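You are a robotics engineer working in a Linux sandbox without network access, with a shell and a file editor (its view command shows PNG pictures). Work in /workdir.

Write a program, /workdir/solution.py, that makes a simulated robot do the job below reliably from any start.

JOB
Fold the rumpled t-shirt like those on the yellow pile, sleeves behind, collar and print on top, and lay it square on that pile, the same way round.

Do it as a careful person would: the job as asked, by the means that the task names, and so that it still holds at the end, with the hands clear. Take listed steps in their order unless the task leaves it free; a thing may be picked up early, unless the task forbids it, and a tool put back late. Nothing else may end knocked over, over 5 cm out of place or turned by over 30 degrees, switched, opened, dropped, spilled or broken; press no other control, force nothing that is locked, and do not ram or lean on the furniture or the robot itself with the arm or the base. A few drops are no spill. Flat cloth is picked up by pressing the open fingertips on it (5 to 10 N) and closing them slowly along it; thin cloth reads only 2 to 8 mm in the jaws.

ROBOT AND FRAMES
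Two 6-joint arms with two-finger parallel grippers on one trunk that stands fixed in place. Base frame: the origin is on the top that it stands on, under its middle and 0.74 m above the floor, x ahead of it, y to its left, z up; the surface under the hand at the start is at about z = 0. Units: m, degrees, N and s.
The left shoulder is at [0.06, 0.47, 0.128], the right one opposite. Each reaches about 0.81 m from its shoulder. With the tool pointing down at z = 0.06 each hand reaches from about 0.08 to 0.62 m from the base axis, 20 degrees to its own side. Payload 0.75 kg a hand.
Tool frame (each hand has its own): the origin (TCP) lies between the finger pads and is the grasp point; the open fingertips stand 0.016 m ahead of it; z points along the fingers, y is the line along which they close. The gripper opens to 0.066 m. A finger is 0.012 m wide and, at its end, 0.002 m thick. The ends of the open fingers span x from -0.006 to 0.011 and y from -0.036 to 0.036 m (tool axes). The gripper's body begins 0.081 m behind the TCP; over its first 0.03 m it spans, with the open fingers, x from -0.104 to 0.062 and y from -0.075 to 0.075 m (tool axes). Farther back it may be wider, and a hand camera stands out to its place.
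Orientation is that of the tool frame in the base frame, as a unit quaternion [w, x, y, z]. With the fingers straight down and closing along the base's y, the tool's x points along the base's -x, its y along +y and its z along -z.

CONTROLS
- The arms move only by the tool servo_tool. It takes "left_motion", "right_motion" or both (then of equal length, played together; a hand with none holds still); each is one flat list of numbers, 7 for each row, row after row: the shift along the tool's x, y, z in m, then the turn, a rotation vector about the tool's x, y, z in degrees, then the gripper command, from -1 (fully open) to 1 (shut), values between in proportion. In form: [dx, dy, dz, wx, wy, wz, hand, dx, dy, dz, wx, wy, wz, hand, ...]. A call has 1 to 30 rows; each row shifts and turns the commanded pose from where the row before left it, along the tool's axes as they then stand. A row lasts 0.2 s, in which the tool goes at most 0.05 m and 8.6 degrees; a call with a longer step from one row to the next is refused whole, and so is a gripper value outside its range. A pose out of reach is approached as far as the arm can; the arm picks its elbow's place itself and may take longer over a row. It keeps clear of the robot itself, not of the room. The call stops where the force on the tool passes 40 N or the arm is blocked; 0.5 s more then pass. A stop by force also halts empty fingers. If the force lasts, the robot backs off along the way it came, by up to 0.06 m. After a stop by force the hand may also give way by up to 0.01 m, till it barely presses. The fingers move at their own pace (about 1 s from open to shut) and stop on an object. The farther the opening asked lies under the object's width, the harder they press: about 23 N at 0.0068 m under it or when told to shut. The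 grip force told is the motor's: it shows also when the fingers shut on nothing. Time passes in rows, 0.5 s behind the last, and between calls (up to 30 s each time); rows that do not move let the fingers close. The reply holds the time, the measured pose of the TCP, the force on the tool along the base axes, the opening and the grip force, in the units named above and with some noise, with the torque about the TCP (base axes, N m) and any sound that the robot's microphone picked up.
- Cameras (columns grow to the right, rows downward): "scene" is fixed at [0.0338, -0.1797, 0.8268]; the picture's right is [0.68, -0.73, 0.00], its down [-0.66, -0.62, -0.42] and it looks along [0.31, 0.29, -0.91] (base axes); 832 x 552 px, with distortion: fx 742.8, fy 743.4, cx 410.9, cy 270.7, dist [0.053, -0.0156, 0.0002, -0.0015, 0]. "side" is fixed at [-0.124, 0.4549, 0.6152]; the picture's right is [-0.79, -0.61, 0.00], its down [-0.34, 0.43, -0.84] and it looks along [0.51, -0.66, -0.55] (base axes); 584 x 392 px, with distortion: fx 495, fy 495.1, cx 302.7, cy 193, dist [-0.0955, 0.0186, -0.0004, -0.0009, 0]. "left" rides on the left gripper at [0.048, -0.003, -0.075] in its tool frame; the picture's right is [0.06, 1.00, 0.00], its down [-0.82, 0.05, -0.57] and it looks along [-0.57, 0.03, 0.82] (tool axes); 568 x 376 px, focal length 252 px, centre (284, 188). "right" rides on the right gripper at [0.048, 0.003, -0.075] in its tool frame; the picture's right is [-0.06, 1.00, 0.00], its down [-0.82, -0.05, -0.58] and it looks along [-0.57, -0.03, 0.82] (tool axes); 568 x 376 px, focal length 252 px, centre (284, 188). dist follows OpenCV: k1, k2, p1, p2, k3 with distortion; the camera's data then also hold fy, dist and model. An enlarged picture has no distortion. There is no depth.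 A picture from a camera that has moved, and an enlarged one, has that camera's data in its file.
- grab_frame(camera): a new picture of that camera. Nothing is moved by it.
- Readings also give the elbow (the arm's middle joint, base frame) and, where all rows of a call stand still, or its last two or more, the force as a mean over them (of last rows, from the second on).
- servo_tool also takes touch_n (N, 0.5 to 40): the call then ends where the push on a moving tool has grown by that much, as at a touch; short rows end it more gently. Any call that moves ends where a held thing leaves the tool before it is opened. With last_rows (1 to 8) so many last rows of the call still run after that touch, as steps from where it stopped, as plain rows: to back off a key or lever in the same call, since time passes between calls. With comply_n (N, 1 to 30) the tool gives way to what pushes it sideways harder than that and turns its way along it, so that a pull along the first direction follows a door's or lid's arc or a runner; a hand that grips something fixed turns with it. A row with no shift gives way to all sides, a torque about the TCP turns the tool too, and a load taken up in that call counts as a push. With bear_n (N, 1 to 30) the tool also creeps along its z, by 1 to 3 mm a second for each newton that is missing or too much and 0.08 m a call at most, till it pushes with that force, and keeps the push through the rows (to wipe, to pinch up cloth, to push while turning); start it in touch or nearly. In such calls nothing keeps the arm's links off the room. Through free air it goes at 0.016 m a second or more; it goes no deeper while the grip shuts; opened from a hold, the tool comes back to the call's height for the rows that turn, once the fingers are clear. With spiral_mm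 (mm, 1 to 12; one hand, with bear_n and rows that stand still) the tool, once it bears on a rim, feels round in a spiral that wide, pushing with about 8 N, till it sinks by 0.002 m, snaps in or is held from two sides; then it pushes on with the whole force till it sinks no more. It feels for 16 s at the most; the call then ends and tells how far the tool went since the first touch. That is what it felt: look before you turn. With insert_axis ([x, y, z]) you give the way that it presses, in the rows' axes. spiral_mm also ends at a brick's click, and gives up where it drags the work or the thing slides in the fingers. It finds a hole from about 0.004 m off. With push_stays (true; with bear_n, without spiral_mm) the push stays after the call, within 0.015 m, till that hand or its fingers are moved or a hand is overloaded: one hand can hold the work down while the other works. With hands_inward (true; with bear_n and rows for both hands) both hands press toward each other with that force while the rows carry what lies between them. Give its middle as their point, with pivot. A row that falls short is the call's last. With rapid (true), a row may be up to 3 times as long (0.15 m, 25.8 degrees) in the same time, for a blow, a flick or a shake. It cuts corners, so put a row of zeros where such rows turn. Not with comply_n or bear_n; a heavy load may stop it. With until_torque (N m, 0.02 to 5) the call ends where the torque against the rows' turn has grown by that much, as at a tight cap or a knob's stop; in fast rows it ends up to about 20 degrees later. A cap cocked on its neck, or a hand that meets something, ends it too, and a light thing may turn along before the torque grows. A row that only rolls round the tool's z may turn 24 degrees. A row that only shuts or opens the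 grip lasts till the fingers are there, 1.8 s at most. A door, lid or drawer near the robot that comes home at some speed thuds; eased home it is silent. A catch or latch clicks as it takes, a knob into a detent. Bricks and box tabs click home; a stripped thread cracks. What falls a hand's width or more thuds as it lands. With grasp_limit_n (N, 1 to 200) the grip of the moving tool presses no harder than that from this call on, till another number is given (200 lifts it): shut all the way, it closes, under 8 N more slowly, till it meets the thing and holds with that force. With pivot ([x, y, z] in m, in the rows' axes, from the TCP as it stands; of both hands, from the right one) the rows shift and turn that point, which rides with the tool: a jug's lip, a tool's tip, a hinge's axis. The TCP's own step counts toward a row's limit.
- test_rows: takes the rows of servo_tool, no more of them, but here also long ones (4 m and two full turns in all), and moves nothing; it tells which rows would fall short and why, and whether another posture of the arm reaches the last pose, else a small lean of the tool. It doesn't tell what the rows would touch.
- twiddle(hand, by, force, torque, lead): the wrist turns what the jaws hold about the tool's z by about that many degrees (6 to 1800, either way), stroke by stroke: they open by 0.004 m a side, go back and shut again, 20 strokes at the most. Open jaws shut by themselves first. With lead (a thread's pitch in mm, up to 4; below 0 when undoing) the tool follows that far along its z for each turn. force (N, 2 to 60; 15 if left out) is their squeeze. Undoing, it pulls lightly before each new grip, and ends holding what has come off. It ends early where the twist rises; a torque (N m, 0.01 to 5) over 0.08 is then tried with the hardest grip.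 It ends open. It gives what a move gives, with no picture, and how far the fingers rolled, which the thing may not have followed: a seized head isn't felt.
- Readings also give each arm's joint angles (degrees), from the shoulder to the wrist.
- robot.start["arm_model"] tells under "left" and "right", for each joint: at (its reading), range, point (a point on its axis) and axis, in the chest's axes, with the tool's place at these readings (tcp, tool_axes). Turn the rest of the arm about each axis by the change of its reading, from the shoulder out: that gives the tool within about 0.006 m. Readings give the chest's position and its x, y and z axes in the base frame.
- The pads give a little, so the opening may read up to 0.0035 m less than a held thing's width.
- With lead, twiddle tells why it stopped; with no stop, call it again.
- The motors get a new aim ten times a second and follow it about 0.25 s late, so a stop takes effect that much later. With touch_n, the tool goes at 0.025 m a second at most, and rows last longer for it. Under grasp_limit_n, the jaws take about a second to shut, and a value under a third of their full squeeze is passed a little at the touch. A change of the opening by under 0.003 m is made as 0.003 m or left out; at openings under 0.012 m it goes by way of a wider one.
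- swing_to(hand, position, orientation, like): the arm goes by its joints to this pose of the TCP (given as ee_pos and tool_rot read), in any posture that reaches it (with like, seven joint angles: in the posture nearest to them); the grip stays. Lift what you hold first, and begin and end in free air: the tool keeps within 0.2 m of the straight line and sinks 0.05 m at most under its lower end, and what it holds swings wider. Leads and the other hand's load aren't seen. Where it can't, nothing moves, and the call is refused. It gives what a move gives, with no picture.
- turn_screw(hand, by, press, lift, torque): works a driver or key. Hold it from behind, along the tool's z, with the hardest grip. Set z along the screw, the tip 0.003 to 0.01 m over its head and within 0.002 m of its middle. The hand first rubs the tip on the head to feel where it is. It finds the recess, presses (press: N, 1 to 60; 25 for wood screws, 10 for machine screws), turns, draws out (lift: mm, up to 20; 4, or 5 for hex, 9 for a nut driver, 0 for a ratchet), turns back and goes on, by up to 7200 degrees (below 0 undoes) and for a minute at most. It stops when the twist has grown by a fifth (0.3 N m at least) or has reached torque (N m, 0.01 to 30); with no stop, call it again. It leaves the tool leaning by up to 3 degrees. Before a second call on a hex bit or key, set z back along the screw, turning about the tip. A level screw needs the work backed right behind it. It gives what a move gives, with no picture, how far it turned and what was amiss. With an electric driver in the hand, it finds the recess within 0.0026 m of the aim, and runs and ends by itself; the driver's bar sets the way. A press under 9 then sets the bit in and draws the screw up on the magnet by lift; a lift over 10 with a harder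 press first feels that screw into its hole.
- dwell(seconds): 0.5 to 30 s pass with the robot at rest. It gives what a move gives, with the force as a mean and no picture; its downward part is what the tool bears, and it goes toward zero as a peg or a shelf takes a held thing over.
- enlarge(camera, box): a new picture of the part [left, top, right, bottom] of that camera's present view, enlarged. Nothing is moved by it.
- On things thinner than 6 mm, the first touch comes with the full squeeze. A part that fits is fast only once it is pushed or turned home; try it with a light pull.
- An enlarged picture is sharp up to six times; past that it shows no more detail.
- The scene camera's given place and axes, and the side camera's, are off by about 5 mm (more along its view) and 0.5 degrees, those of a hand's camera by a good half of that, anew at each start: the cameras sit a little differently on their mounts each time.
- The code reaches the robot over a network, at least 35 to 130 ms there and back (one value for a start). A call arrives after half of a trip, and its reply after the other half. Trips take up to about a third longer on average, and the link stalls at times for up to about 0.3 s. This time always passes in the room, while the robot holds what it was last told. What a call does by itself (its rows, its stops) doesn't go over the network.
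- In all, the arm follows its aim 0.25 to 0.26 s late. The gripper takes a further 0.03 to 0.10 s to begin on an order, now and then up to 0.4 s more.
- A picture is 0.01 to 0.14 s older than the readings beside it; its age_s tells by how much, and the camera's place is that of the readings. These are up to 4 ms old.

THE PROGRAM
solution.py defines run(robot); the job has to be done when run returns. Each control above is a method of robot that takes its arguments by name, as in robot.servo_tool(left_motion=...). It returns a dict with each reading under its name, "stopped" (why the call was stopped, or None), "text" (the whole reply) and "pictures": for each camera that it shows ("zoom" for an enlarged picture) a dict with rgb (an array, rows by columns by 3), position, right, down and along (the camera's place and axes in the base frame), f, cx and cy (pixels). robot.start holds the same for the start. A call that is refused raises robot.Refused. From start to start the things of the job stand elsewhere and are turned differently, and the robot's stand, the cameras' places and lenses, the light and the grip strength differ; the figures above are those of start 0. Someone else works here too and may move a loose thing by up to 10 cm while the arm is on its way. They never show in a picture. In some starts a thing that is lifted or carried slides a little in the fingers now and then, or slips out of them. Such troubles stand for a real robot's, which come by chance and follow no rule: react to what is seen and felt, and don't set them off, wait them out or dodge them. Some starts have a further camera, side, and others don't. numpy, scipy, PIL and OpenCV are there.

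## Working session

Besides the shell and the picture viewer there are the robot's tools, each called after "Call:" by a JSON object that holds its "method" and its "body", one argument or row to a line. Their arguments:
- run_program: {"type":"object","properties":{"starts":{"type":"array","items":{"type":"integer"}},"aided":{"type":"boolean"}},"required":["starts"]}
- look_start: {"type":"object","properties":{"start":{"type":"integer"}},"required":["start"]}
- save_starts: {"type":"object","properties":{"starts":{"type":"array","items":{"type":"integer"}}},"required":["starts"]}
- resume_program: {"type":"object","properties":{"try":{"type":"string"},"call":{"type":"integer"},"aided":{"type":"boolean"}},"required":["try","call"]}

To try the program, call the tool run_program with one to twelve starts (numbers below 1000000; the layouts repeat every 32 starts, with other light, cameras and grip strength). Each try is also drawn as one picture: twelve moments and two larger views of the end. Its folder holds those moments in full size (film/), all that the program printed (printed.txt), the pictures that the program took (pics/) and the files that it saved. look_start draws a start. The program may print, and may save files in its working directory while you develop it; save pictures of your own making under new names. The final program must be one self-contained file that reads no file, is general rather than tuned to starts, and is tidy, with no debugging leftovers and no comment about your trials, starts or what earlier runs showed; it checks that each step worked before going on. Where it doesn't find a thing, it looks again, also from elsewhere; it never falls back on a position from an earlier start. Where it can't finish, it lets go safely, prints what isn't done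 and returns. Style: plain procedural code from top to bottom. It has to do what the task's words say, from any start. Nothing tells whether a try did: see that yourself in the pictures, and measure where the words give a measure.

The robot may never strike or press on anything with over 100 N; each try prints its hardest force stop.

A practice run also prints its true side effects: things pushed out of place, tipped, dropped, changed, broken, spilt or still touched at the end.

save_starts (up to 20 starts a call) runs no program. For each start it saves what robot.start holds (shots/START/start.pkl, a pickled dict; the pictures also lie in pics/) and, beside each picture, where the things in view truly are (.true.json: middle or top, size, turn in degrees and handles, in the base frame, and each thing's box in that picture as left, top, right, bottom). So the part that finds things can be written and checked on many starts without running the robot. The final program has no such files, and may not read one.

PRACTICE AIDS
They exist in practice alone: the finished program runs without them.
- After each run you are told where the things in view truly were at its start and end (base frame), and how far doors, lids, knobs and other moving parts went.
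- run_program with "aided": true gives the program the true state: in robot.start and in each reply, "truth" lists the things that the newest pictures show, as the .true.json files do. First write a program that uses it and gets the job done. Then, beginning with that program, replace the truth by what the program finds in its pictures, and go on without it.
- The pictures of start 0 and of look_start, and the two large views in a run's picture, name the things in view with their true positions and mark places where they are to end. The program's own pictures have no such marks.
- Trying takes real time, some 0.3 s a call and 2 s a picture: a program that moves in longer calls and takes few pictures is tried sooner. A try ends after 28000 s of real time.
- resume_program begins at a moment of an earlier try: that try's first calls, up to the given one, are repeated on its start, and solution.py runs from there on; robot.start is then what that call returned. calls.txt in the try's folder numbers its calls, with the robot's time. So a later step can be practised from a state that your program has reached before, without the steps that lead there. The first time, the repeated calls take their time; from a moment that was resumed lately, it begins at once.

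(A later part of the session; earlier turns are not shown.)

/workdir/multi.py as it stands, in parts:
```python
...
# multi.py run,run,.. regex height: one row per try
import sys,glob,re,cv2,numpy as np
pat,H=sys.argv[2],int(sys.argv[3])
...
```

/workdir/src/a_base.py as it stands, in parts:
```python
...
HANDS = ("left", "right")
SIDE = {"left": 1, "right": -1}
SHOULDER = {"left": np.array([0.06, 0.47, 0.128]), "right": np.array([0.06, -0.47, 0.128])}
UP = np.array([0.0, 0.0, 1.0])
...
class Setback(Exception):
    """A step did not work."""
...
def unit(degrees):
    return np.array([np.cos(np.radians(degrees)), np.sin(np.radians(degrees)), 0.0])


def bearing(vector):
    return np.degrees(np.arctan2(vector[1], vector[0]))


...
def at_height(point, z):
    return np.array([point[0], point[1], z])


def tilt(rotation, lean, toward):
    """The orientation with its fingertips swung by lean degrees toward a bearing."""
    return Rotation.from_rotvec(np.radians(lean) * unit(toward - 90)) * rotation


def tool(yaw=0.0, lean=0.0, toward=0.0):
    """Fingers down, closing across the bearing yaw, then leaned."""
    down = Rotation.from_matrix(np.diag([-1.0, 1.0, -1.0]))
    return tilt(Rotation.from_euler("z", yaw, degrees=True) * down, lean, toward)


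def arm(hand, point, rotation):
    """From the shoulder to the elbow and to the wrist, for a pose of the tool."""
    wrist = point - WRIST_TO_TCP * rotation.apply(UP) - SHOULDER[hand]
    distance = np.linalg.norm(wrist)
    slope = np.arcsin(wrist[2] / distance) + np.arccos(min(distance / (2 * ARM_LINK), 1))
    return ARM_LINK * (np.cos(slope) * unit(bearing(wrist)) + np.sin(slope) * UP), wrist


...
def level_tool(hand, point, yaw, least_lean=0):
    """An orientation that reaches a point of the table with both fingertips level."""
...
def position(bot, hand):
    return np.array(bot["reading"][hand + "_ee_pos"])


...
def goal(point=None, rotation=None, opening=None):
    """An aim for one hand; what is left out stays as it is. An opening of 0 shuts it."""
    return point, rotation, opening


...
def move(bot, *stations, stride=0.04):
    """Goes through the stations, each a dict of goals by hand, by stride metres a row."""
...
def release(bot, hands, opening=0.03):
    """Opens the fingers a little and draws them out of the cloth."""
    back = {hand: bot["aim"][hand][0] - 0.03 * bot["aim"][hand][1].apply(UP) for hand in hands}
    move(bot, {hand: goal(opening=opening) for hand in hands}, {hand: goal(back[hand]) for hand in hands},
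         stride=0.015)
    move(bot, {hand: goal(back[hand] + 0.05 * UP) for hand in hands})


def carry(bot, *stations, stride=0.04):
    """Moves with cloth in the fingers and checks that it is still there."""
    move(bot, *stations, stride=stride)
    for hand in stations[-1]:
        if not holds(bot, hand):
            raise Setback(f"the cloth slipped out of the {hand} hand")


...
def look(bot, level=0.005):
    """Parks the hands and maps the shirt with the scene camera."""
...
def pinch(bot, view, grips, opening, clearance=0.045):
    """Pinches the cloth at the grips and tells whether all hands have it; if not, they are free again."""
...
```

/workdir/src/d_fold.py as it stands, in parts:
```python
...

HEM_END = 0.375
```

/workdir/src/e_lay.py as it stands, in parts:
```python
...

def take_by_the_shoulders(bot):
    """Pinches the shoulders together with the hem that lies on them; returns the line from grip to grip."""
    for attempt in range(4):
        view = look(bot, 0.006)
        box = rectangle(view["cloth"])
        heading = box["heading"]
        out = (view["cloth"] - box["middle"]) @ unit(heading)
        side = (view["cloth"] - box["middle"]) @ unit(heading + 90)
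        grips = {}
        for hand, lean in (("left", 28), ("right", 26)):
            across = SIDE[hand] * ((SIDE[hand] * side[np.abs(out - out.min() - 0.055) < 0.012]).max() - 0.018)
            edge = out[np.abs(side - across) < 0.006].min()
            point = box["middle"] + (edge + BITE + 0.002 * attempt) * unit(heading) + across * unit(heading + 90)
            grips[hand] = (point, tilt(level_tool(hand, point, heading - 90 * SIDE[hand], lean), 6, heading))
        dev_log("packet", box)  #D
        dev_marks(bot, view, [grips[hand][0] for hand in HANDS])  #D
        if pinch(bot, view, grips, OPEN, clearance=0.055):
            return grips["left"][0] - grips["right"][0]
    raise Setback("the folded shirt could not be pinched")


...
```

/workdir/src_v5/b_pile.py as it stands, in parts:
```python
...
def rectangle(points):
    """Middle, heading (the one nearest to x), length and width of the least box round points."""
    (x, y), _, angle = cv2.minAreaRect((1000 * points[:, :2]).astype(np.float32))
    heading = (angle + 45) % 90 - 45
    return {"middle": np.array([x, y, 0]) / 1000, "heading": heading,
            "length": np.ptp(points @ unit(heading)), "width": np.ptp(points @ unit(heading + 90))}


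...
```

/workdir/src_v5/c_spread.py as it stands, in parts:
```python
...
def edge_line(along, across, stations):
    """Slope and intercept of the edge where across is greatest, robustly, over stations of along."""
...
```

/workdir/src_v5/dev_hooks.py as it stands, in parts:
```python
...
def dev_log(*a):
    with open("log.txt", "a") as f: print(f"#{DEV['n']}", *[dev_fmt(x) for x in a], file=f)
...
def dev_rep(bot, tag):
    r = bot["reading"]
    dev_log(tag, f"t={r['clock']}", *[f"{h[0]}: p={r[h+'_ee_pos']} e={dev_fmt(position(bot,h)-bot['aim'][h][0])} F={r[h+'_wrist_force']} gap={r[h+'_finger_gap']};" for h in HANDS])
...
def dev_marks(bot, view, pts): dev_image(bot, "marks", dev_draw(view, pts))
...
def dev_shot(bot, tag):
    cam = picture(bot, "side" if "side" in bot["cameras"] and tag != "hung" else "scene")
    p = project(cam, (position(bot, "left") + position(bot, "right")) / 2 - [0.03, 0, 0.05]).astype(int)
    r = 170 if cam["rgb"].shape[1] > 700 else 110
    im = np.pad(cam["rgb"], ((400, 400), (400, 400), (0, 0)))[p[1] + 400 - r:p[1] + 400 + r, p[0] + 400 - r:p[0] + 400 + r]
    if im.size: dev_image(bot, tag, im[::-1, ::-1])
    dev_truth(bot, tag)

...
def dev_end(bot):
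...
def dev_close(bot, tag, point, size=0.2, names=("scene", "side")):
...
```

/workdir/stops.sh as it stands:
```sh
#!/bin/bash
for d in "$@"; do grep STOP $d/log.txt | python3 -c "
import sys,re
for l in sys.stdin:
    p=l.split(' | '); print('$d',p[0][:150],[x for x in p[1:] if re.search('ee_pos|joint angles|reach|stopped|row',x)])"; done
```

```bash
cd /workdir; cat >> src/dev_hooks.py <<'E'
def dev_load(bot, path):
    bot.update(pickle.load(open("/workdir/runs/" + path, "rb")))
def dev_variant():
    import os
    lines = open("/workdir/variants.txt").read().split("\n")
    open("/workdir/variants.txt", "w").write("\n".join(lines[1:]))
    globals().update(eval("dict(" + lines[0] + ")")); dev_log("VARIANT", lines[0]); print(lines[0])
def dev_mid(bot): return (position(bot, "left") + position(bot, "right")) / 2
E
cat > src/exp10.txt <<'E'

def take_by_the_fold(bot):
    for attempt in range(4):
        view = look(bot, 0.012)
        box = rectangle(view["cloth"])
        out = (view["cloth"] - box["middle"]) @ unit(box["heading"])
        side = (view["cloth"] - box["middle"]) @ unit(box["heading"] + 90)
        slope, end = edge_line(side, out, np.arange(-0.06, 0.061, 0.01))
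        heading = box["heading"] - np.degrees(np.arctan(slope))
        grips = {}
        for hand, yaw, lean in (("left", -90, 35), ("right", 90, 30)):
            across = SIDE[hand] * ((SIDE[hand] * side[np.abs(out - end + 0.02) < 0.012]).max() - INSET)
            point = (box["middle"] + (end + slope * across - DEEP - 0.003 * attempt) * unit(box["heading"])
                     + across * unit(box["heading"] + 90))
            grips[hand] = (point, tilt(level_tool(hand, point, heading + yaw, lean), 0, heading + 180))
        if pinch(bot, view, grips, WIDE, clearance=0.055):
            return grips["left"][0] - grips["right"][0]
    raise Setback("the folded shirt could not be pinched")

def work(bot):
    dev_load(bot, "046_start6/state_027.pkl"); dev_variant()
    line = take_by_the_fold(bot)
    heading = bearing(line) - 90
    start = dict(bot["aim"])
    def station(back, z, pitch):
        return {hand: goal(at_height(start[hand][0], z) - back * unit(heading), tilt(start[hand][1], pitch, heading)) for hand in HANDS}
    carry(bot, station(0.005, 0.07, -10), station(0.05, 0.14, -10), stride=0.025)
    dev_close(bot, "half", dev_mid(bot) - [0.03, 0, 0.06], 0.15, ("side",))
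    carry(bot, station(0.09, 0.19, 0), station(0.08, 0.27, PITCH), stride=0.025)
    dev_close(bot, "hung", dev_mid(bot) - [0, 0, 0.09], 0.15, ("side",))
    bot["robot"].dwell(seconds=3)
    dev_close(bot, "hung", dev_mid(bot) - [0, 0, 0.09], 0.15, ("side",))
    carry(bot, station(0.08, 0.27, PITCH2), stride=0.025)
    dev_close(bot, "hung", dev_mid(bot) - [0, 0, 0.09], 0.15, ("side",))
    dev_rep(bot, "hung")
E
cat > variants.txt <<'E'
INSET=0.016,DEEP=0.006,WIDE=0.04,PITCH=0,PITCH2=45
INSET=0.032,DEEP=0.02,WIDE=0.062,PITCH=0,PITCH2=45
E
./mk.sh exp10.txt
```

```text
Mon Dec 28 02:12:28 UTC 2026
```

Call:
{"method": "resume_program", "body": {
  "try": "046_start6",
  "call": 120,
  "aided": true
}}

```text
start 6: the program ran to its end; ended at 179 s after 1 calls; force stops 0; side effects: none; picture: runs/051_start6/film.png
truly, at the start (base frame, m): yellow t-shirt middle [0.313, 0.099, 0.023], its own corners (two of the hem, then the upper outer ends) [[0.398, 0.133, 0.002], [0.319, 0.18, 0.015], [0.244, 0.177, 0.011], [0.364, 0.005, 0.001]], the middle of its top edge [0.202, 0.115, 0.015], 24% lying open; folded white t-shirt middle [0.323, 0.457, 0.071], turned -91.0 degrees; folded white t-shirt middle [0.324, 0.454, 0.05], turned -90.0 degrees; folded yellow t-shirt middle [0.303, -0.365, 0.051], turned -90.0 degrees; folded white t-shirt middle [0.322, 0.449, 0.03], turned -89.0 degrees; folded yellow t-shirt middle [0.303, -0.371, 0.03], turned -89.0 degrees; folded yellow t-shirt middle [0.308, -0.366, 0.01], turned -91.0 degrees; folded white t-shirt middle [0.328, 0.455, 0.01], turned -91.0 degrees
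truly, at the end (base frame, m): yellow t-shirt middle [0.32, 0.034, 0.013], its own corners (two of the hem, then the upper outer ends) [[0.252, 0.045, 0.017], [0.25, -0.013, 0.019], [0.288, 0.069, 0.019], [0.306, 0.014, 0.006]], the middle of its top edge [0.209, 0.032, 0.002], 30% lying open; folded yellow t-shirt middle [0.303, -0.365, 0.051], turned -90.0 degrees; folded yellow t-shirt middle [0.308, -0.366, 0.01], turned -91.0 degrees; folded yellow t-shirt middle [0.303, -0.371, 0.03], turned -89.0 degrees; folded white t-shirt middle [0.322, 0.449, 0.03], turned -89.0 degrees; folded white t-shirt middle [0.324, 0.454, 0.05], turned -90.0 degrees; folded white t-shirt middle [0.323, 0.457, 0.071], turned -91.0 degrees; folded white t-shirt middle [0.328, 0.455, 0.01], turned -91.0 degrees
INSET=0.016,DEEP=0.006,WIDE=0.04,PITCH=0,PITCH2=45
Setback('a move ended early (out of reach)') take_by_the_fold
```

Call:
{"method": "resume_program", "body": {
  "try": "046_start6",
  "call": 120,
  "aided": true
}}

```text
start 6: the program ran to its end; ended at 179 s after 1 calls; force stops 0; side effects: none; picture: runs/052_start6/film.png
truly, at the start (base frame, m): yellow t-shirt middle [0.313, 0.099, 0.023], its own corners (two of the hem, then the upper outer ends) [[0.398, 0.133, 0.002], [0.319, 0.18, 0.015], [0.244, 0.177, 0.011], [0.364, 0.005, 0.001]], the middle of its top edge [0.202, 0.115, 0.015], 24% lying open; folded white t-shirt middle [0.323, 0.457, 0.071], turned -91.0 degrees; folded white t-shirt middle [0.324, 0.454, 0.05], turned -90.0 degrees; folded yellow t-shirt middle [0.303, -0.365, 0.051], turned -90.0 degrees; folded white t-shirt middle [0.322, 0.449, 0.03], turned -89.0 degrees; folded yellow t-shirt middle [0.303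, -0.371, 0.03], turned -89.0 degrees; folded yellow t-shirt middle [0.308, -0.366, 0.01], turned -91.0 degrees; folded white t-shirt middle [0.328, 0.455, 0.01], turned -91.0 degrees
truly, at the end (base frame, m): yellow t-shirt middle [0.32, 0.034, 0.013], its own corners (two of the hem, then the upper outer ends) [[0.252, 0.045, 0.017], [0.25, -0.013, 0.019], [0.288, 0.069, 0.019], [0.306, 0.014, 0.006]], the middle of its top edge [0.209, 0.032, 0.002], 30% lying open; folded yellow t-shirt middle [0.303, -0.365, 0.051], turned -90.0 degrees; folded yellow t-shirt middle [0.308, -0.366, 0.01], turned -91.0 degrees; folded yellow t-shirt middle [0.303, -0.371, 0.03], turned -89.0 degrees; folded white t-shirt middle [0.322, 0.449, 0.03], turned -89.0 degrees; folded white t-shirt middle [0.324, 0.454, 0.05], turned -90.0 degrees; folded white t-shirt middle [0.323, 0.457, 0.071], turned -91.0 degrees; folded white t-shirt middle [0.328, 0.455, 0.01], turned -91.0 degrees
INSET=0.032,DEEP=0.02,WIDE=0.062,PITCH=0,PITCH2=45
Setback('a move ended early (out of reach)') take_by_the_fold
```

```bash
cd /workdir; ./stops.sh runs/051* runs/052*; cat runs/05[12]_*/log.txt | sed -E 's/e=\[[^]]*\] F=\[[^]]*\]//g; s/corners.*//' | grep -E "VAR|pinch|hung|half|over|laid|END|short|fine"; ./multi.py last2 'half|hung' 310
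```

```text
runs/051_start6 #1 STOP clock: 178.9 ['left_ee_pos: [0.2182, 0.1302, 0.0682]', 'left_joint angles: [56.5, -3.7, 0.0, 139.0, 69.5, 17.4, -98.0]', 'right_ee_pos: [0.2267, -0.0489, 0.0786]', 'right_joint angles: [66.3, 9.7, 0.0, 111.7, 8.9, 32.9, -32.7]']
runs/052_start6 #1 STOP clock: 178.9 ['left_ee_pos: [0.2182, 0.1302, 0.0682]', 'left_joint angles: [56.5, -3.7, 0.0, 139.0, 69.5, 17.4, -98.0]', 'right_ee_pos: [0.2267, -0.0489, 0.0786]', 'right_joint angles: [66.3, 9.7, 0.0, 111.7, 8.9, 32.9, -32.7]']
#0 VARIANT INSET=0.016,DEEP=0.006,WIDE=0.04,PITCH=0,PITCH2=45
#0 VARIANT INSET=0.032,DEEP=0.02,WIDE=0.062,PITCH=0,PITCH2=45Traceback (most recent call last):
  File "/workdir/./multi.py", line 22, in <module>
    rows=[np.hstack(r) for r in rows if r];w=max(r.shape[1] for r in rows)
                                             ~~~^^^^^^^^^^^^^^^^^^^^^^^^^^
ValueError: max() iterable argument is empty
```

View /workdir/v/a.png

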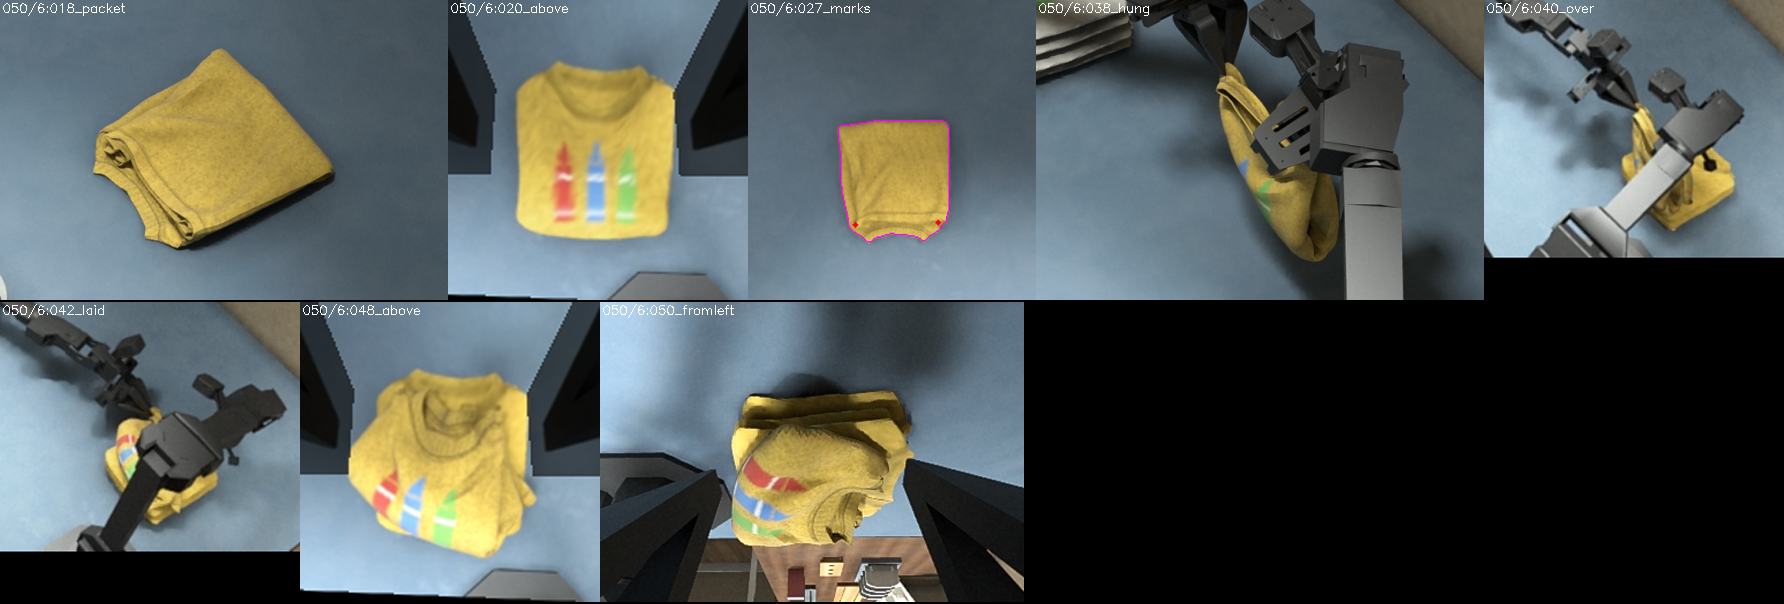

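```bash
cd /workdir; cat > variants.txt <<'E'
INSET=0.016,DEEP=0.006,WIDE=0.04,PITCH=0,PITCH2=45
INSET=0.032,DEEP=0.02,WIDE=0.062,PITCH=0,PITCH2=45
E
sed -i 's/^import sys,glob,re,cv2,numpy as np/import sys,glob,re,cv2,numpy as np\ncv2.imwrite("v\/a.png",np.zeros((20,20,3),np.uint8))/' multi.py
```

```text
(no output)
```

Call:
{"method": "resume_program", "body": {
  "try": "046_start6",
  "call": 118,
  "aided": true
}}

```text
start 6: the program ran to its end; ended at 195 s after 21 calls; force stops 0; side effects: gift tee is still touched; picture: runs/053_start6/film.png
truly, at the start (base frame, m): yellow t-shirt middle [0.313, 0.099, 0.023], its own corners (two of the hem, then the upper outer ends) [[0.398, 0.133, 0.002], [0.319, 0.18, 0.015], [0.244, 0.177, 0.011], [0.364, 0.005, 0.001]], the middle of its top edge [0.202, 0.115, 0.015], 24% lying open; folded white t-shirt middle [0.323, 0.457, 0.071], turned -91.0 degrees; folded white t-shirt middle [0.324, 0.454, 0.05], turned -90.0 degrees; folded yellow t-shirt middle [0.303, -0.365, 0.051], turned -90.0 degrees; folded white t-shirt middle [0.322, 0.449, 0.03], turned -89.0 degrees; folded yellow t-shirt middle [0.303, -0.371, 0.03], turned -89.0 degrees; folded yellow t-shirt middle [0.308, -0.366, 0.01], turned -91.0 degrees; folded white t-shirt middle [0.328, 0.455, 0.01], turned -91.0 degrees
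truly, at the end (base frame, m): yellow t-shirt middle [0.346, 0.047, 0.164], its own corners (two of the hem, then the upper outer ends) [[0.322, 0.115, 0.096], [0.34, -0.034, 0.101], [0.318, 0.063, 0.118], [0.358, 0.051, 0.123]], the middle of its top edge [0.368, 0.047, 0.048], 12% lying open; folded white t-shirt middle [0.323, 0.457, 0.071], turned -91.0 degrees; folded white t-shirt middle [0.324, 0.454, 0.05], turned -90.0 degrees; folded white t-shirt middle [0.322, 0.449, 0.03], turned -89.0 degrees; folded yellow t-shirt middle [0.303, -0.365, 0.051], turned -90.0 degrees; folded white t-shirt middle [0.328, 0.455, 0.01], turned -91.0 degrees; folded yellow t-shirt middle [0.303, -0.371, 0.03], turned -89.0 degrees; folded yellow t-shirt middle [0.308, -0.366, 0.01], turned -91.0 degrees
INSET=0.016,DEEP=0.006,WIDE=0.04,PITCH=0,PITCH2=45
```

Call:
{"method": "resume_program", "body": {
  "try": "046_start6",
  "call": 118,
  "aided": true
}}

```text
start 6: the program ran to its end; ended at 195 s after 21 calls; force stops 0; side effects: gift tee is still touched; picture: runs/054_start6/film.png
truly, at the start (base frame, m): yellow t-shirt middle [0.313, 0.099, 0.023], its own corners (two of the hem, then the upper outer ends) [[0.398, 0.133, 0.002], [0.319, 0.18, 0.015], [0.244, 0.177, 0.011], [0.364, 0.005, 0.001]], the middle of its top edge [0.202, 0.115, 0.015], 24% lying open; folded white t-shirt middle [0.323, 0.457, 0.071], turned -91.0 degrees; folded white t-shirt middle [0.324, 0.454, 0.05], turned -90.0 degrees; folded yellow t-shirt middle [0.303, -0.365, 0.051], turned -90.0 degrees; folded white t-shirt middle [0.322, 0.449, 0.03], turned -89.0 degrees; folded yellow t-shirt middle [0.303, -0.371, 0.03], turned -89.0 degrees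; folded yellow t-shirt middle [0.308, -0.366, 0.01], turned -91.0 degrees; folded white t-shirt middle [0.328, 0.455, 0.01], turned -91.0 degrees
truly, at the end (base frame, m): yellow t-shirt middle [0.337, 0.046, 0.183], its own corners (two of the hem, then the upper outer ends) [[0.331, 0.063, 0.119], [0.329, 0.001, 0.121], [0.335, 0.081, 0.148], [0.358, 0.026, 0.164]], the middle of its top edge [0.354, 0.044, 0.066], 10% lying open; folded white t-shirt middle [0.323, 0.457, 0.071], turned -91.0 degrees; folded white t-shirt middle [0.324, 0.454, 0.05], turned -90.0 degrees; folded white t-shirt middle [0.322, 0.449, 0.03], turned -89.0 degrees; folded yellow t-shirt middle [0.303, -0.365, 0.051], turned -90.0 degrees; folded white t-shirt middle [0.328, 0.455, 0.01], turned -91.0 degrees; folded yellow t-shirt middle [0.303, -0.371, 0.03], turned -89.0 degrees; folded yellow t-shirt middle [0.308, -0.366, 0.01], turned -91.0 degrees
INSET=0.032,DEEP=0.02,WIDE=0.062,PITCH=0,PITCH2=45
```

```bash
cd /workdir; cat > lg.sh <<'E'
#!/bin/bash
# lg.sh n regex: the logs of the last n runs
n=$1; pat=$2; shift; shift
for r in $(ls runs | cut -c1-3 | uniq | tail -$n); do for d in $(ls -d runs/${r}_* | sort -t t -k3 -n); do
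if [ -n "$1" ] && ! echo " $* " | grep -q " ${d##*start} "; then continue; fi
echo "== $d"; ./stops.sh $d | cut -c1-420; sed -E 's/e=\[[^]]*\] F=\[[^]]*\]//g' $d/log.txt | grep -v STOP | grep -E "$pat" | cut -c1-250; done; done; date
E
chmod +x lg.sh; ./lg.sh 2 "VAR|pinch|hung|half" | sed 's/corners.*//'; ./multi.py last2 'half|hung' 310
```

```text
== runs/053_start6
#0 VARIANT INSET=0.016,DEEP=0.006,WIDE=0.04,PITCH=0,PITCH2=45
#12 pinch t=185.2 l: p=[0.4051, 0.1292, 0.014] miss=[0.0041, 0.0022] Fz=7.0 gap=0.0028; r: p=[0.4059, -0.025, 0.0276] miss=[-0.0011, 0.003] Fz=9.5 gap=0.0053;
#15 half hem [[0.28, 0.077, 0.015], [0.278, -0.002, 0.012]] cuffs [[0.3, 0.088, 0.031], [0.322, 0.03, 0.022]] neck [0.231, 0.056, 0.002] top 0.1470 
#17 hung hem [[0.284, 0.101, 0.119], [0.298, -0.041, 0.112]] cuffs [[0.289, 0.078, 0.132], [0.331, 0.03, 0.141]] neck [0.33, 0.057, 0.046] top 0.2700 
#18 hung hem [[0.285, 0.102, 0.12], [0.301, -0.04, 0.113]] cuffs [[0.29, 0.077, 0.134], [0.332, 0.03, 0.142]] neck [0.333, 0.058, 0.048] top 0.2720 
#20 hung hem [[0.322, 0.116, 0.096], [0.34, -0.034, 0.101]] cuffs [[0.319, 0.064, 0.118], [0.358, 0.051, 0.123]] neck [0.37, 0.047, 0.048] top 0.2620 
#20 hung t=194.8 l: p=[0.3219, 0.1288, 0.2643]  gap=0.0025; r: p=[0.3268, -0.0271, 0.2612]  gap=0.0046;
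== runs/054_start6
#0 VARIANT INSET=0.032,DEEP=0.02,WIDE=0.062,PITCH=0,PITCH2=45
#12 pinch t=185.6 l: p=[0.3856, 0.1037, 0.0182] miss=[-0.0014, -0.0035] Fz=12.8 gap=0.008; r: p=[0.3907, -0.0083, 0.0289] miss=[-0.0023, 0.004] Fz=7.6 gap=0.0085;
#15 half hem [[0.278, 0.062, 0.015], [0.278, 0.0, 0.014]] cuffs [[0.296, 0.079, 0.045], [0.322, 0.026, 0.034]] neck [0.234, 0.051, 0.002] top 0.1490 
#17 hung hem [[0.288, 0.06, 0.128], [0.291, -0.003, 0.13]] cuffs [[0.294, 0.08, 0.152], [0.322, 0.023, 0.162]] neck [0.308, 0.042, 0.064] top 0.2730 
#18 hung hem [[0.286, 0.061, 0.131], [0.289, -0.002, 0.132]] cuffs [[0.293, 0.08, 0.155], [0.321, 0.023, 0.164]] neck [0.304, 0.043, 0.066] top 0.2750 
#20 hung hem [[0.331, 0.063, 0.119], [0.329, 0.001, 0.121]] cuffs [[0.335, 0.081, 0.148], [0.358, 0.026, 0.164]] neck [0.355, 0.044, 0.066] top 0.2660 
#20 hung t=195.2 l: p=[0.307, 0.1081, 0.2641]  gap=0.0069; r: p=[0.3118, -0.0111, 0.2595]  gap=0.0076;
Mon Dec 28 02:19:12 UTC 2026
```

View /workdir/v/a.png

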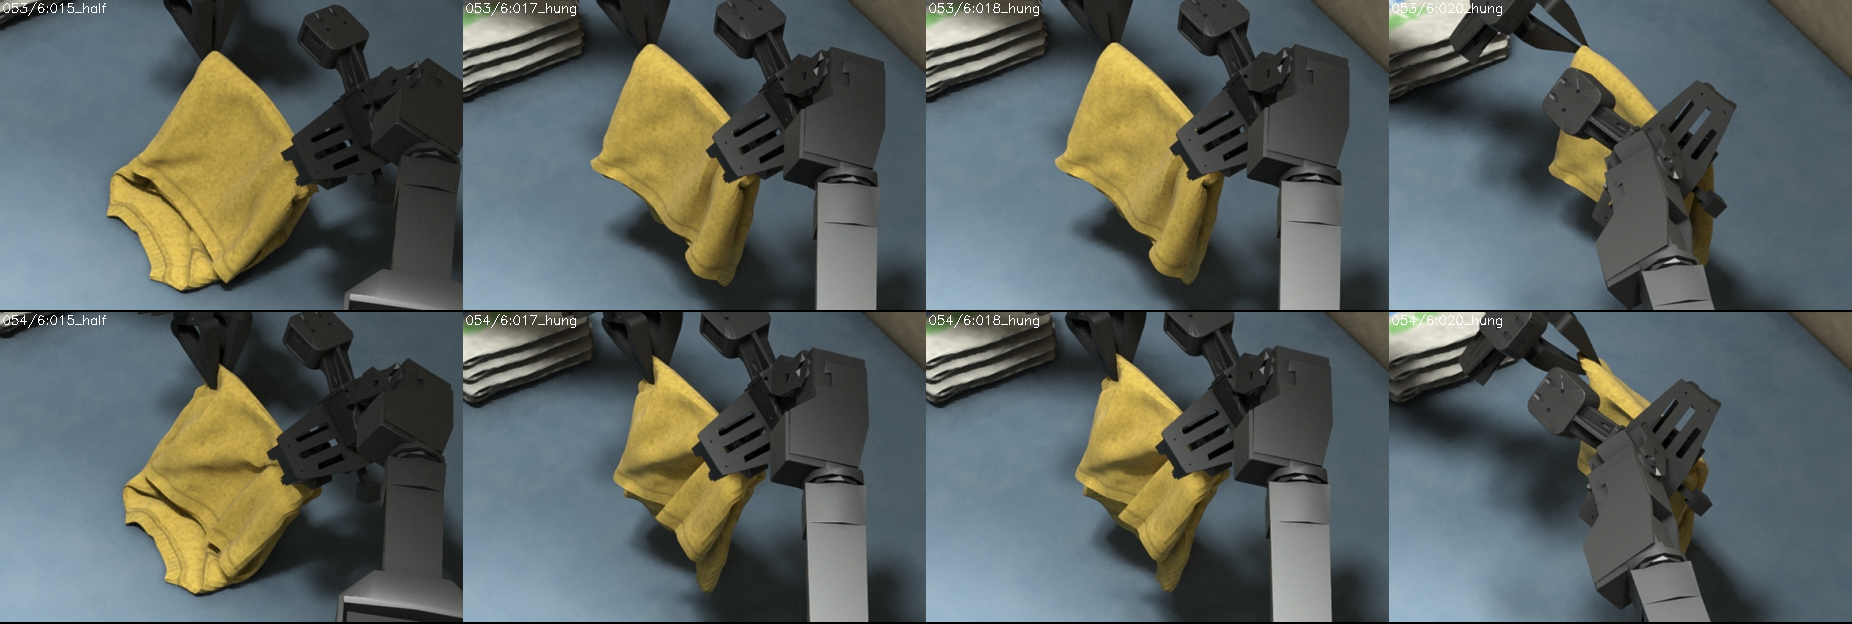

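```bash
cd /workdir; python3 - <<'E'
p='src/e_lay.py'; s=open(p).read()
old=s[s.index('def take_by_the_shoulders'):]
new='''def take_by_the_fold(bot):
    """Takes a deep bite at both ends of the fold, which keeps the sides folded in; returns the line between the grips."""
    for attempt in range(4):
        view = look(bot, 0.012)
        box = rectangle(view["cloth"])
        out = (view["cloth"] - box["middle"]) @ unit(box["heading"])
        side = (view["cloth"] - box["middle"]) @ unit(box["heading"] + 90)
        slope, end = edge_line(side, out, np.arange(-0.06, 0.061, 0.01))
        heading = box["heading"] - np.degrees(np.arctan(slope))
        grips = {}
        for hand in HANDS:
            across = SIDE[hand] * ((SIDE[hand] * side[np.abs(out - end + 0.025) < 0.012]).max() - INSET)
            point = (box["middle"] + (end + slope * across - DEEP) * unit(box["heading"])
                     + across * unit(box["heading"] + 90))
            grips[hand] = (point, level_tool(hand, point, heading - 90 * SIDE[hand], 32))
        dev_log("packet", box, heading)  #D
        dev_marks(bot, view, [grips[hand][0] for hand in HANDS])  #D
        if pinch(bot, view, grips, WIDE, clearance=0.055):
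            return grips["left"][0] - grips["right"][0]
    raise Setback("the folded shirt could not be pinched")


INSET, DEEP, WIDE = 0.022, 0.02, 0.062
DROP = 0.2
PILE_LENGTH = 0.197


def draped(pile, span, hanging, skew):
    """Where the two grips are while so much of the folded shirt still hangs over its place on the pile.

    With a skew it rises from the pile along a slanted line, which brings both grips toward the left arm.
    """
    foot = pile["middle"] + (min(hanging, DROP) - pile["length"] / 2) * unit(pile["heading"])
    line = unit(pile["heading"] + 90 + skew)
    rise = np.radians(np.interp(hanging, (0.04, 0.1, DROP), (55, 72, 90)))
    upward = np.sin(rise) * UP - np.cos(rise) * unit(pile["heading"] + skew)
    sine, cosine = np.sin(np.radians(skew)), np.cos(np.radians(skew))
    middle = at_height(foot, pile["top"] + 0.005) + hanging * (sine * line + cosine * upward)
    return {hand: middle + SIDE[hand] * span / 2 * (cosine * line - sine * upward) for hand in HANDS}


def lay_on_pile(bot):
    """Lifts the folded shirt by its fold and drapes it onto the pile from the far edge, print up."""
    line = take_by_the_fold(bot)
    pile, span = bot["pile"], np.linalg.norm(line)
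    apart = bot["offset"]["left"] - bot["offset"]["right"]
    heading = bearing(line) - 90
    carry(bot, *[{hand: goal(at_height(bot["aim"][hand][0], z) - back * unit(heading)) for hand in HANDS}
                 for back, z in ((0.005, 0.07), (0.05, 0.14), (0.09, 0.19), (0.07, 0.29))], stride=0.025)
    dev_rep(bot, "hung")  #D
    dev_close(bot, "hung", dev_mid(bot) - [0, 0, 0.09], 0.15, ("side",))  #D
    stations = []
    for hanging in (DROP + 0.025, DROP, 0.16, 0.13, 0.1, 0.07, 0.04):
        for skew in np.arange(0, 30, 0.5):
            grips = draped(pile, span, hanging, skew)
            grips["left"] = grips["left"] + apart
            reach = grips["left"] - SHOULDER["left"]
            if np.linalg.norm(reach) < min(0.792, 0.777 + 0.1 * grips["left"][2]):
                break
        dev_log("station", grips, skew)  #D
        yaw = pile["heading"] + skew
        stations.append({"left": goal(grips["left"], tool(yaw - 85, 40, bearing(reach))),
                         "right": goal(grips["right"], tool(yaw + 90, 25, yaw + 90))})
    carry(bot, stations[0], stride=0.025)
    dev_rep(bot, "over")  #D
    dev_shot(bot, "over")  #D
    carry(bot, *stations[1:], stride=0.02)
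    dev_rep(bot, "laid")  #D
    dev_shot(bot, "laid")  #D
    move(bot, {hand: goal(opening=0.025) for hand in HANDS},
         {hand: goal(bot["aim"][hand][0] - STROKE * unit(pile["heading"])) for hand in HANDS}, stride=0.012)
    release(bot, HANDS)


STROKE = 0.03
'''
s=s.replace(old,new); open(p,'w').write(s)
p='src/d_fold.py'; s=open(p).read()
s=s.replace("HEM_END = 0.375","HEM_END = 0.365"); open(p,'w').write(s)
E
cat > src/exp10.txt <<'E'

def work(bot):
    dev_load(bot, "046_start6/state_027.pkl"); dev_variant()
    bot["pile"].update(middle=np.array([0.305,-0.36,0]), heading=0)
    lay_on_pile(bot)
    dev_end(bot)
E
cat > variants.txt <<'E'
INSET=0.016,STROKE=0.03
INSET=0.028,STROKE=0.0
E
./mk.sh exp10.txt
```

```text
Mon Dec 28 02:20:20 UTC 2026
```

Call:
{"method": "resume_program", "body": {
  "try": "046_start6",
  "call": 118,
  "aided": true
}}

```text
start 6: the program ran to its end; ended at 215 s after 28 calls; force stops 0; side effects: gift tee is still touched; picture: runs/055_start6/film.png
truly, at the start (base frame, m): yellow t-shirt middle [0.313, 0.099, 0.023], its own corners (two of the hem, then the upper outer ends) [[0.398, 0.133, 0.002], [0.319, 0.18, 0.015], [0.244, 0.177, 0.011], [0.364, 0.005, 0.001]], the middle of its top edge [0.202, 0.115, 0.015], 24% lying open; folded white t-shirt middle [0.323, 0.457, 0.071], turned -91.0 degrees; folded white t-shirt middle [0.324, 0.454, 0.05], turned -90.0 degrees; folded yellow t-shirt middle [0.303, -0.365, 0.051], turned -90.0 degrees; folded white t-shirt middle [0.322, 0.449, 0.03], turned -89.0 degrees; folded yellow t-shirt middle [0.303, -0.371, 0.03], turned -89.0 degrees; folded yellow t-shirt middle [0.308, -0.366, 0.01], turned -91.0 degrees; folded white t-shirt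 middle [0.328, 0.455, 0.01], turned -91.0 degrees
truly, at the end (base frame, m): yellow t-shirt middle [0.25, -0.36, 0.064], its own corners (two of the hem, then the upper outer ends) [[0.268, -0.233, 0.034], [0.28, -0.426, 0.069], [0.287, -0.335, 0.065], [0.299, -0.378, 0.086]], the middle of its top edge [0.38, -0.374, 0.063], 32% lying open; folded white t-shirt middle [0.323, 0.457, 0.071], turned -91.0 degrees; folded white t-shirt middle [0.324, 0.454, 0.05], turned -90.0 degrees; folded yellow t-shirt middle [0.303, -0.365, 0.051], turned -90.0 degrees; folded yellow t-shirt middle [0.303, -0.371, 0.03], turned -89.0 degrees; folded white t-shirt middle [0.322, 0.449, 0.03], turned -89.0 degrees; folded yellow t-shirt middle [0.308, -0.366, 0.01], turned -91.0 degrees; folded white t-shirt middle [0.328, 0.455, 0.01], turned -91.0 degrees; caddy cross wall middle [0.455, -0.763, 0.037], turned 0.0 degrees; marker plate middle [0.335, -0.79, 0.008], turned -90.0 degrees
INSET=0.016,STROKE=0.03
```

Call:
{"method": "resume_program", "body": {
  "try": "046_start6",
  "call": 118,
  "aided": true
}}

```text
start 6: the program ran to its end; ended at 221 s after 28 calls; force stops 0; side effects: none; picture: runs/056_start6/film.png
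truly, at the start (base frame, m): yellow t-shirt middle [0.313, 0.099, 0.023], its own corners (two of the hem, then the upper outer ends) [[0.398, 0.133, 0.002], [0.319, 0.18, 0.015], [0.244, 0.177, 0.011], [0.364, 0.005, 0.001]], the middle of its top edge [0.202, 0.115, 0.015], 24% lying open; folded white t-shirt middle [0.323, 0.457, 0.071], turned -91.0 degrees; folded white t-shirt middle [0.324, 0.454, 0.05], turned -90.0 degrees; folded yellow t-shirt middle [0.303, -0.365, 0.051], turned -90.0 degrees; folded white t-shirt middle [0.322, 0.449, 0.03], turned -89.0 degrees; folded yellow t-shirt middle [0.303, -0.371, 0.03], turned -89.0 degrees; folded yellow t-shirt middle [0.308, -0.366, 0.01], turned -91.0 degrees; folded white t-shirt middle [0.328, 0.455, 0.01], turned -91.0 degrees
truly, at the end (base frame, m): yellow t-shirt middle [0.27, -0.362, 0.079], its own corners (two of the hem, then the upper outer ends) [[0.293, -0.31, 0.063], [0.302, -0.401, 0.065], [0.281, -0.327, 0.066], [0.307, -0.378, 0.079]], the middle of its top edge [0.399, -0.384, 0.063], 29% lying open; folded white t-shirt middle [0.323, 0.457, 0.071], turned -91.0 degrees; folded yellow t-shirt middle [0.303, -0.364, 0.051], turned -90.0 degrees; folded white t-shirt middle [0.324, 0.454, 0.05], turned -90.0 degrees; folded yellow t-shirt middle [0.303, -0.371, 0.03], turned -89.0 degrees; folded white t-shirt middle [0.322, 0.449, 0.03], turned -89.0 degrees; folded yellow t-shirt middle [0.308, -0.366, 0.01], turned -91.0 degrees; folded white t-shirt middle [0.328, 0.455, 0.01], turned -91.0 degrees; caddy cross wall middle [0.455, -0.763, 0.037], turned 0.0 degrees; marker plate middle [0.335, -0.79, 0.008], turned -90.0 degrees
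INSET=0.028,STROKE=0.0
```

```bash
cd /workdir; ./lg.sh 2 "VAR|pinch|hung h|over|laid|END|station" ; ./multi.py last2 'hung|over|laid|above|from' 310
```

```text
== runs/055_start6
#0 VARIANT INSET=0.016,STROKE=0.03
#12 pinch t=186.1 l: p=[0.3862, 0.1236, 0.0163] miss=[-0.0008, -0.0016] Fz=9.9 gap=0.0037; r: p=[0.3898, -0.0255, 0.0282] miss=[-0.0032, 0.0047] Fz=8.4 gap=0.0085;
#15 hung hem [[0.277, 0.106, 0.159], [0.296, -0.021, 0.158]] cuffs [[0.281, 0.075, 0.186], [0.316, 0.034, 0.19]] neck [0.315, 0.051, 0.102] top 0.3080 corners [[0.248, 0.124], [0.268, -0.034], [0.321, -0.055], [0.317, 0.141]]
#15 station {left=[0.3726, -0.2423, 0.2673] right=[0.4116, -0.382, 0.3011]} 13.0000
#15 station {left=[0.3739, -0.2478, 0.243] right=[0.4129, -0.3875, 0.2768]} 13.0000
#15 station {left=[0.3287, -0.2698, 0.2118] right=[0.3528, -0.4146, 0.2326]} 8.0000
#15 station {left=[0.2988, -0.2827, 0.1879] right=[0.3109, -0.4297, 0.1955]} 3.0000
#15 station {left=[0.2696, -0.2878, 0.1601] right=[0.2756, -0.4352, 0.1601]} 0.0000
#15 station {left=[0.2393, -0.2878, 0.1276] right=[0.2453, -0.4352, 0.1276]} 0.0000
#15 station {left=[0.2176, -0.2878, 0.0978] right=[0.2236, -0.4352, 0.0978]} 0.0000
#16 over t=193.8 l: p=[0.3751, -0.244, 0.2613]  gap=0.0032; r: p=[0.409, -0.3828, 0.3019]  gap=0.008;
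#17 over hem [[0.37, -0.292, 0.135], [0.385, -0.382, 0.167]] cuffs [[0.374, -0.31, 0.165], [0.42, -0.345, 0.177]] neck [0.412, -0.349, 0.09] top 0.3110 corners [[0.339, -0.273], [0.359, -0.4], [0.415, -0.401], [0.392, -0.233]]
#18 laid t=198.8 l: p=[0.2291, -0.2877, 0.0906]  gap=0.0032; r: p=[0.2232, -0.4316, 0.0983]  gap=0.008;
#19 laid hem [[0.272, -0.255, 0.013], [0.288, -0.427, 0.07]] cuffs [[0.291, -0.339, 0.065], [0.311, -0.38, 0.085]] neck [0.391, -0.377, 0.063] top 0.1150 corners [[0.207, -0.445], [0.393, -0.428], [0.381, -0.281], [0.216, -0.261]]
#27 END hem [[0.268, -0.233, 0.034], [0.28, -0.426, 0.069]] cuffs [[0.287, -0.335, 0.065], [0.299, -0.378, 0.086]] neck [0.38, -0.374, 0.063] top 0.0940 corners [[0.167, -0.444], [0.384, -0.425], [0.367, -0.28], [0.17, -0.28]]
== runs/056_start6
#0 VARIANT INSET=0.028,STROKE=0.0
#12 pinch t=189.5 l: p=[0.3855, 0.1083, 0.018] miss=[-0.0015, -0.0029] Fz=10.9 gap=0.0085; r: p=[0.3908, -0.0143, 0.0284] miss=[-0.0022, 0.0039] Fz=9.5 gap=0.0083;
#15 hung hem [[0.28, 0.076, 0.156], [0.29, -0.009, 0.157]] cuffs [[0.288, 0.074, 0.18], [0.321, 0.022, 0.194]] neck [0.311, 0.037, 0.096] top 0.3020 corners [[0.257, 0.11], [0.265, -0.021], [0.325, -0.051], [0.317, 0.134]]
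#15 station {left=[0.3667, -0.246, 0.2639] right=[0.4061, -0.3588, 0.2987]} 16.0000
#15 station {left=[0.3672, -0.2515, 0.2388] right=[0.4076, -0.3636, 0.2747]} 16.5000
#15 station {left=[0.3213, -0.273, 0.2056] right=[0.3515, -0.3897, 0.2338]} 13.0000
#15 station {left=[0.2913, -0.2856, 0.18] right=[0.3134, -0.4053, 0.2003]} 9.5000
#15 station {left=[0.2643, -0.2941, 0.1533] right=[0.2794, -0.4155, 0.1659]} 6.0000
#15 station {left=[0.2377, -0.2992, 0.1251] right=[0.2467, -0.4214, 0.1301]} 2.5000
#15 station {left=[0.2164, -0.3001, 0.0955] right=[0.2247, -0.4224, 0.1]} 2.5000
#16 over t=197.0 l: p=[0.3687, -0.2476, 0.258]  gap=0.0071; r: p=[0.4046, -0.3587, 0.2997]  gap=0.0078;
#17 over hem [[0.365, -0.303, 0.134], [0.376, -0.363, 0.164]] cuffs [[0.381, -0.296, 0.168], [0.421, -0.351, 0.19]] neck [0.421, -0.359, 0.09] top 0.3080 corners [[0.352, -0.379], [0.405, -0.404], [0.423, -0.273], [0.383, -0.232]]
#18 laid t=201.9 l: p=[0.2198, -0.3014, 0.1035]  gap=0.0076; r: p=[0.2243, -0.4183, 0.1003]  gap=0.0078;
#19 laid hem [[0.296, -0.314, 0.063], [0.302, -0.405, 0.066]] cuffs [[0.282, -0.332, 0.066], [0.309, -0.383, 0.08]] neck [0.398, -0.39, 0.063] top 0.1210 corners [[0.214, -0.439], [0.383, -0.453], [0.401, -0.315], [0.239, -0.286]]
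#27 END hem [[0.293, -0.31, 0.063], [0.302, -0.401, 0.065]] cuffs [[0.281, -0.327, 0.066], [0.307, -0.378, 0.079]] neck [0.399, -0.384, 0.063] top 0.1160 corners [[0.189, -0.438], [0.386, -0.447], [0.4, -0.308], [0.215, -0.277]]
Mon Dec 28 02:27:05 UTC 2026
```

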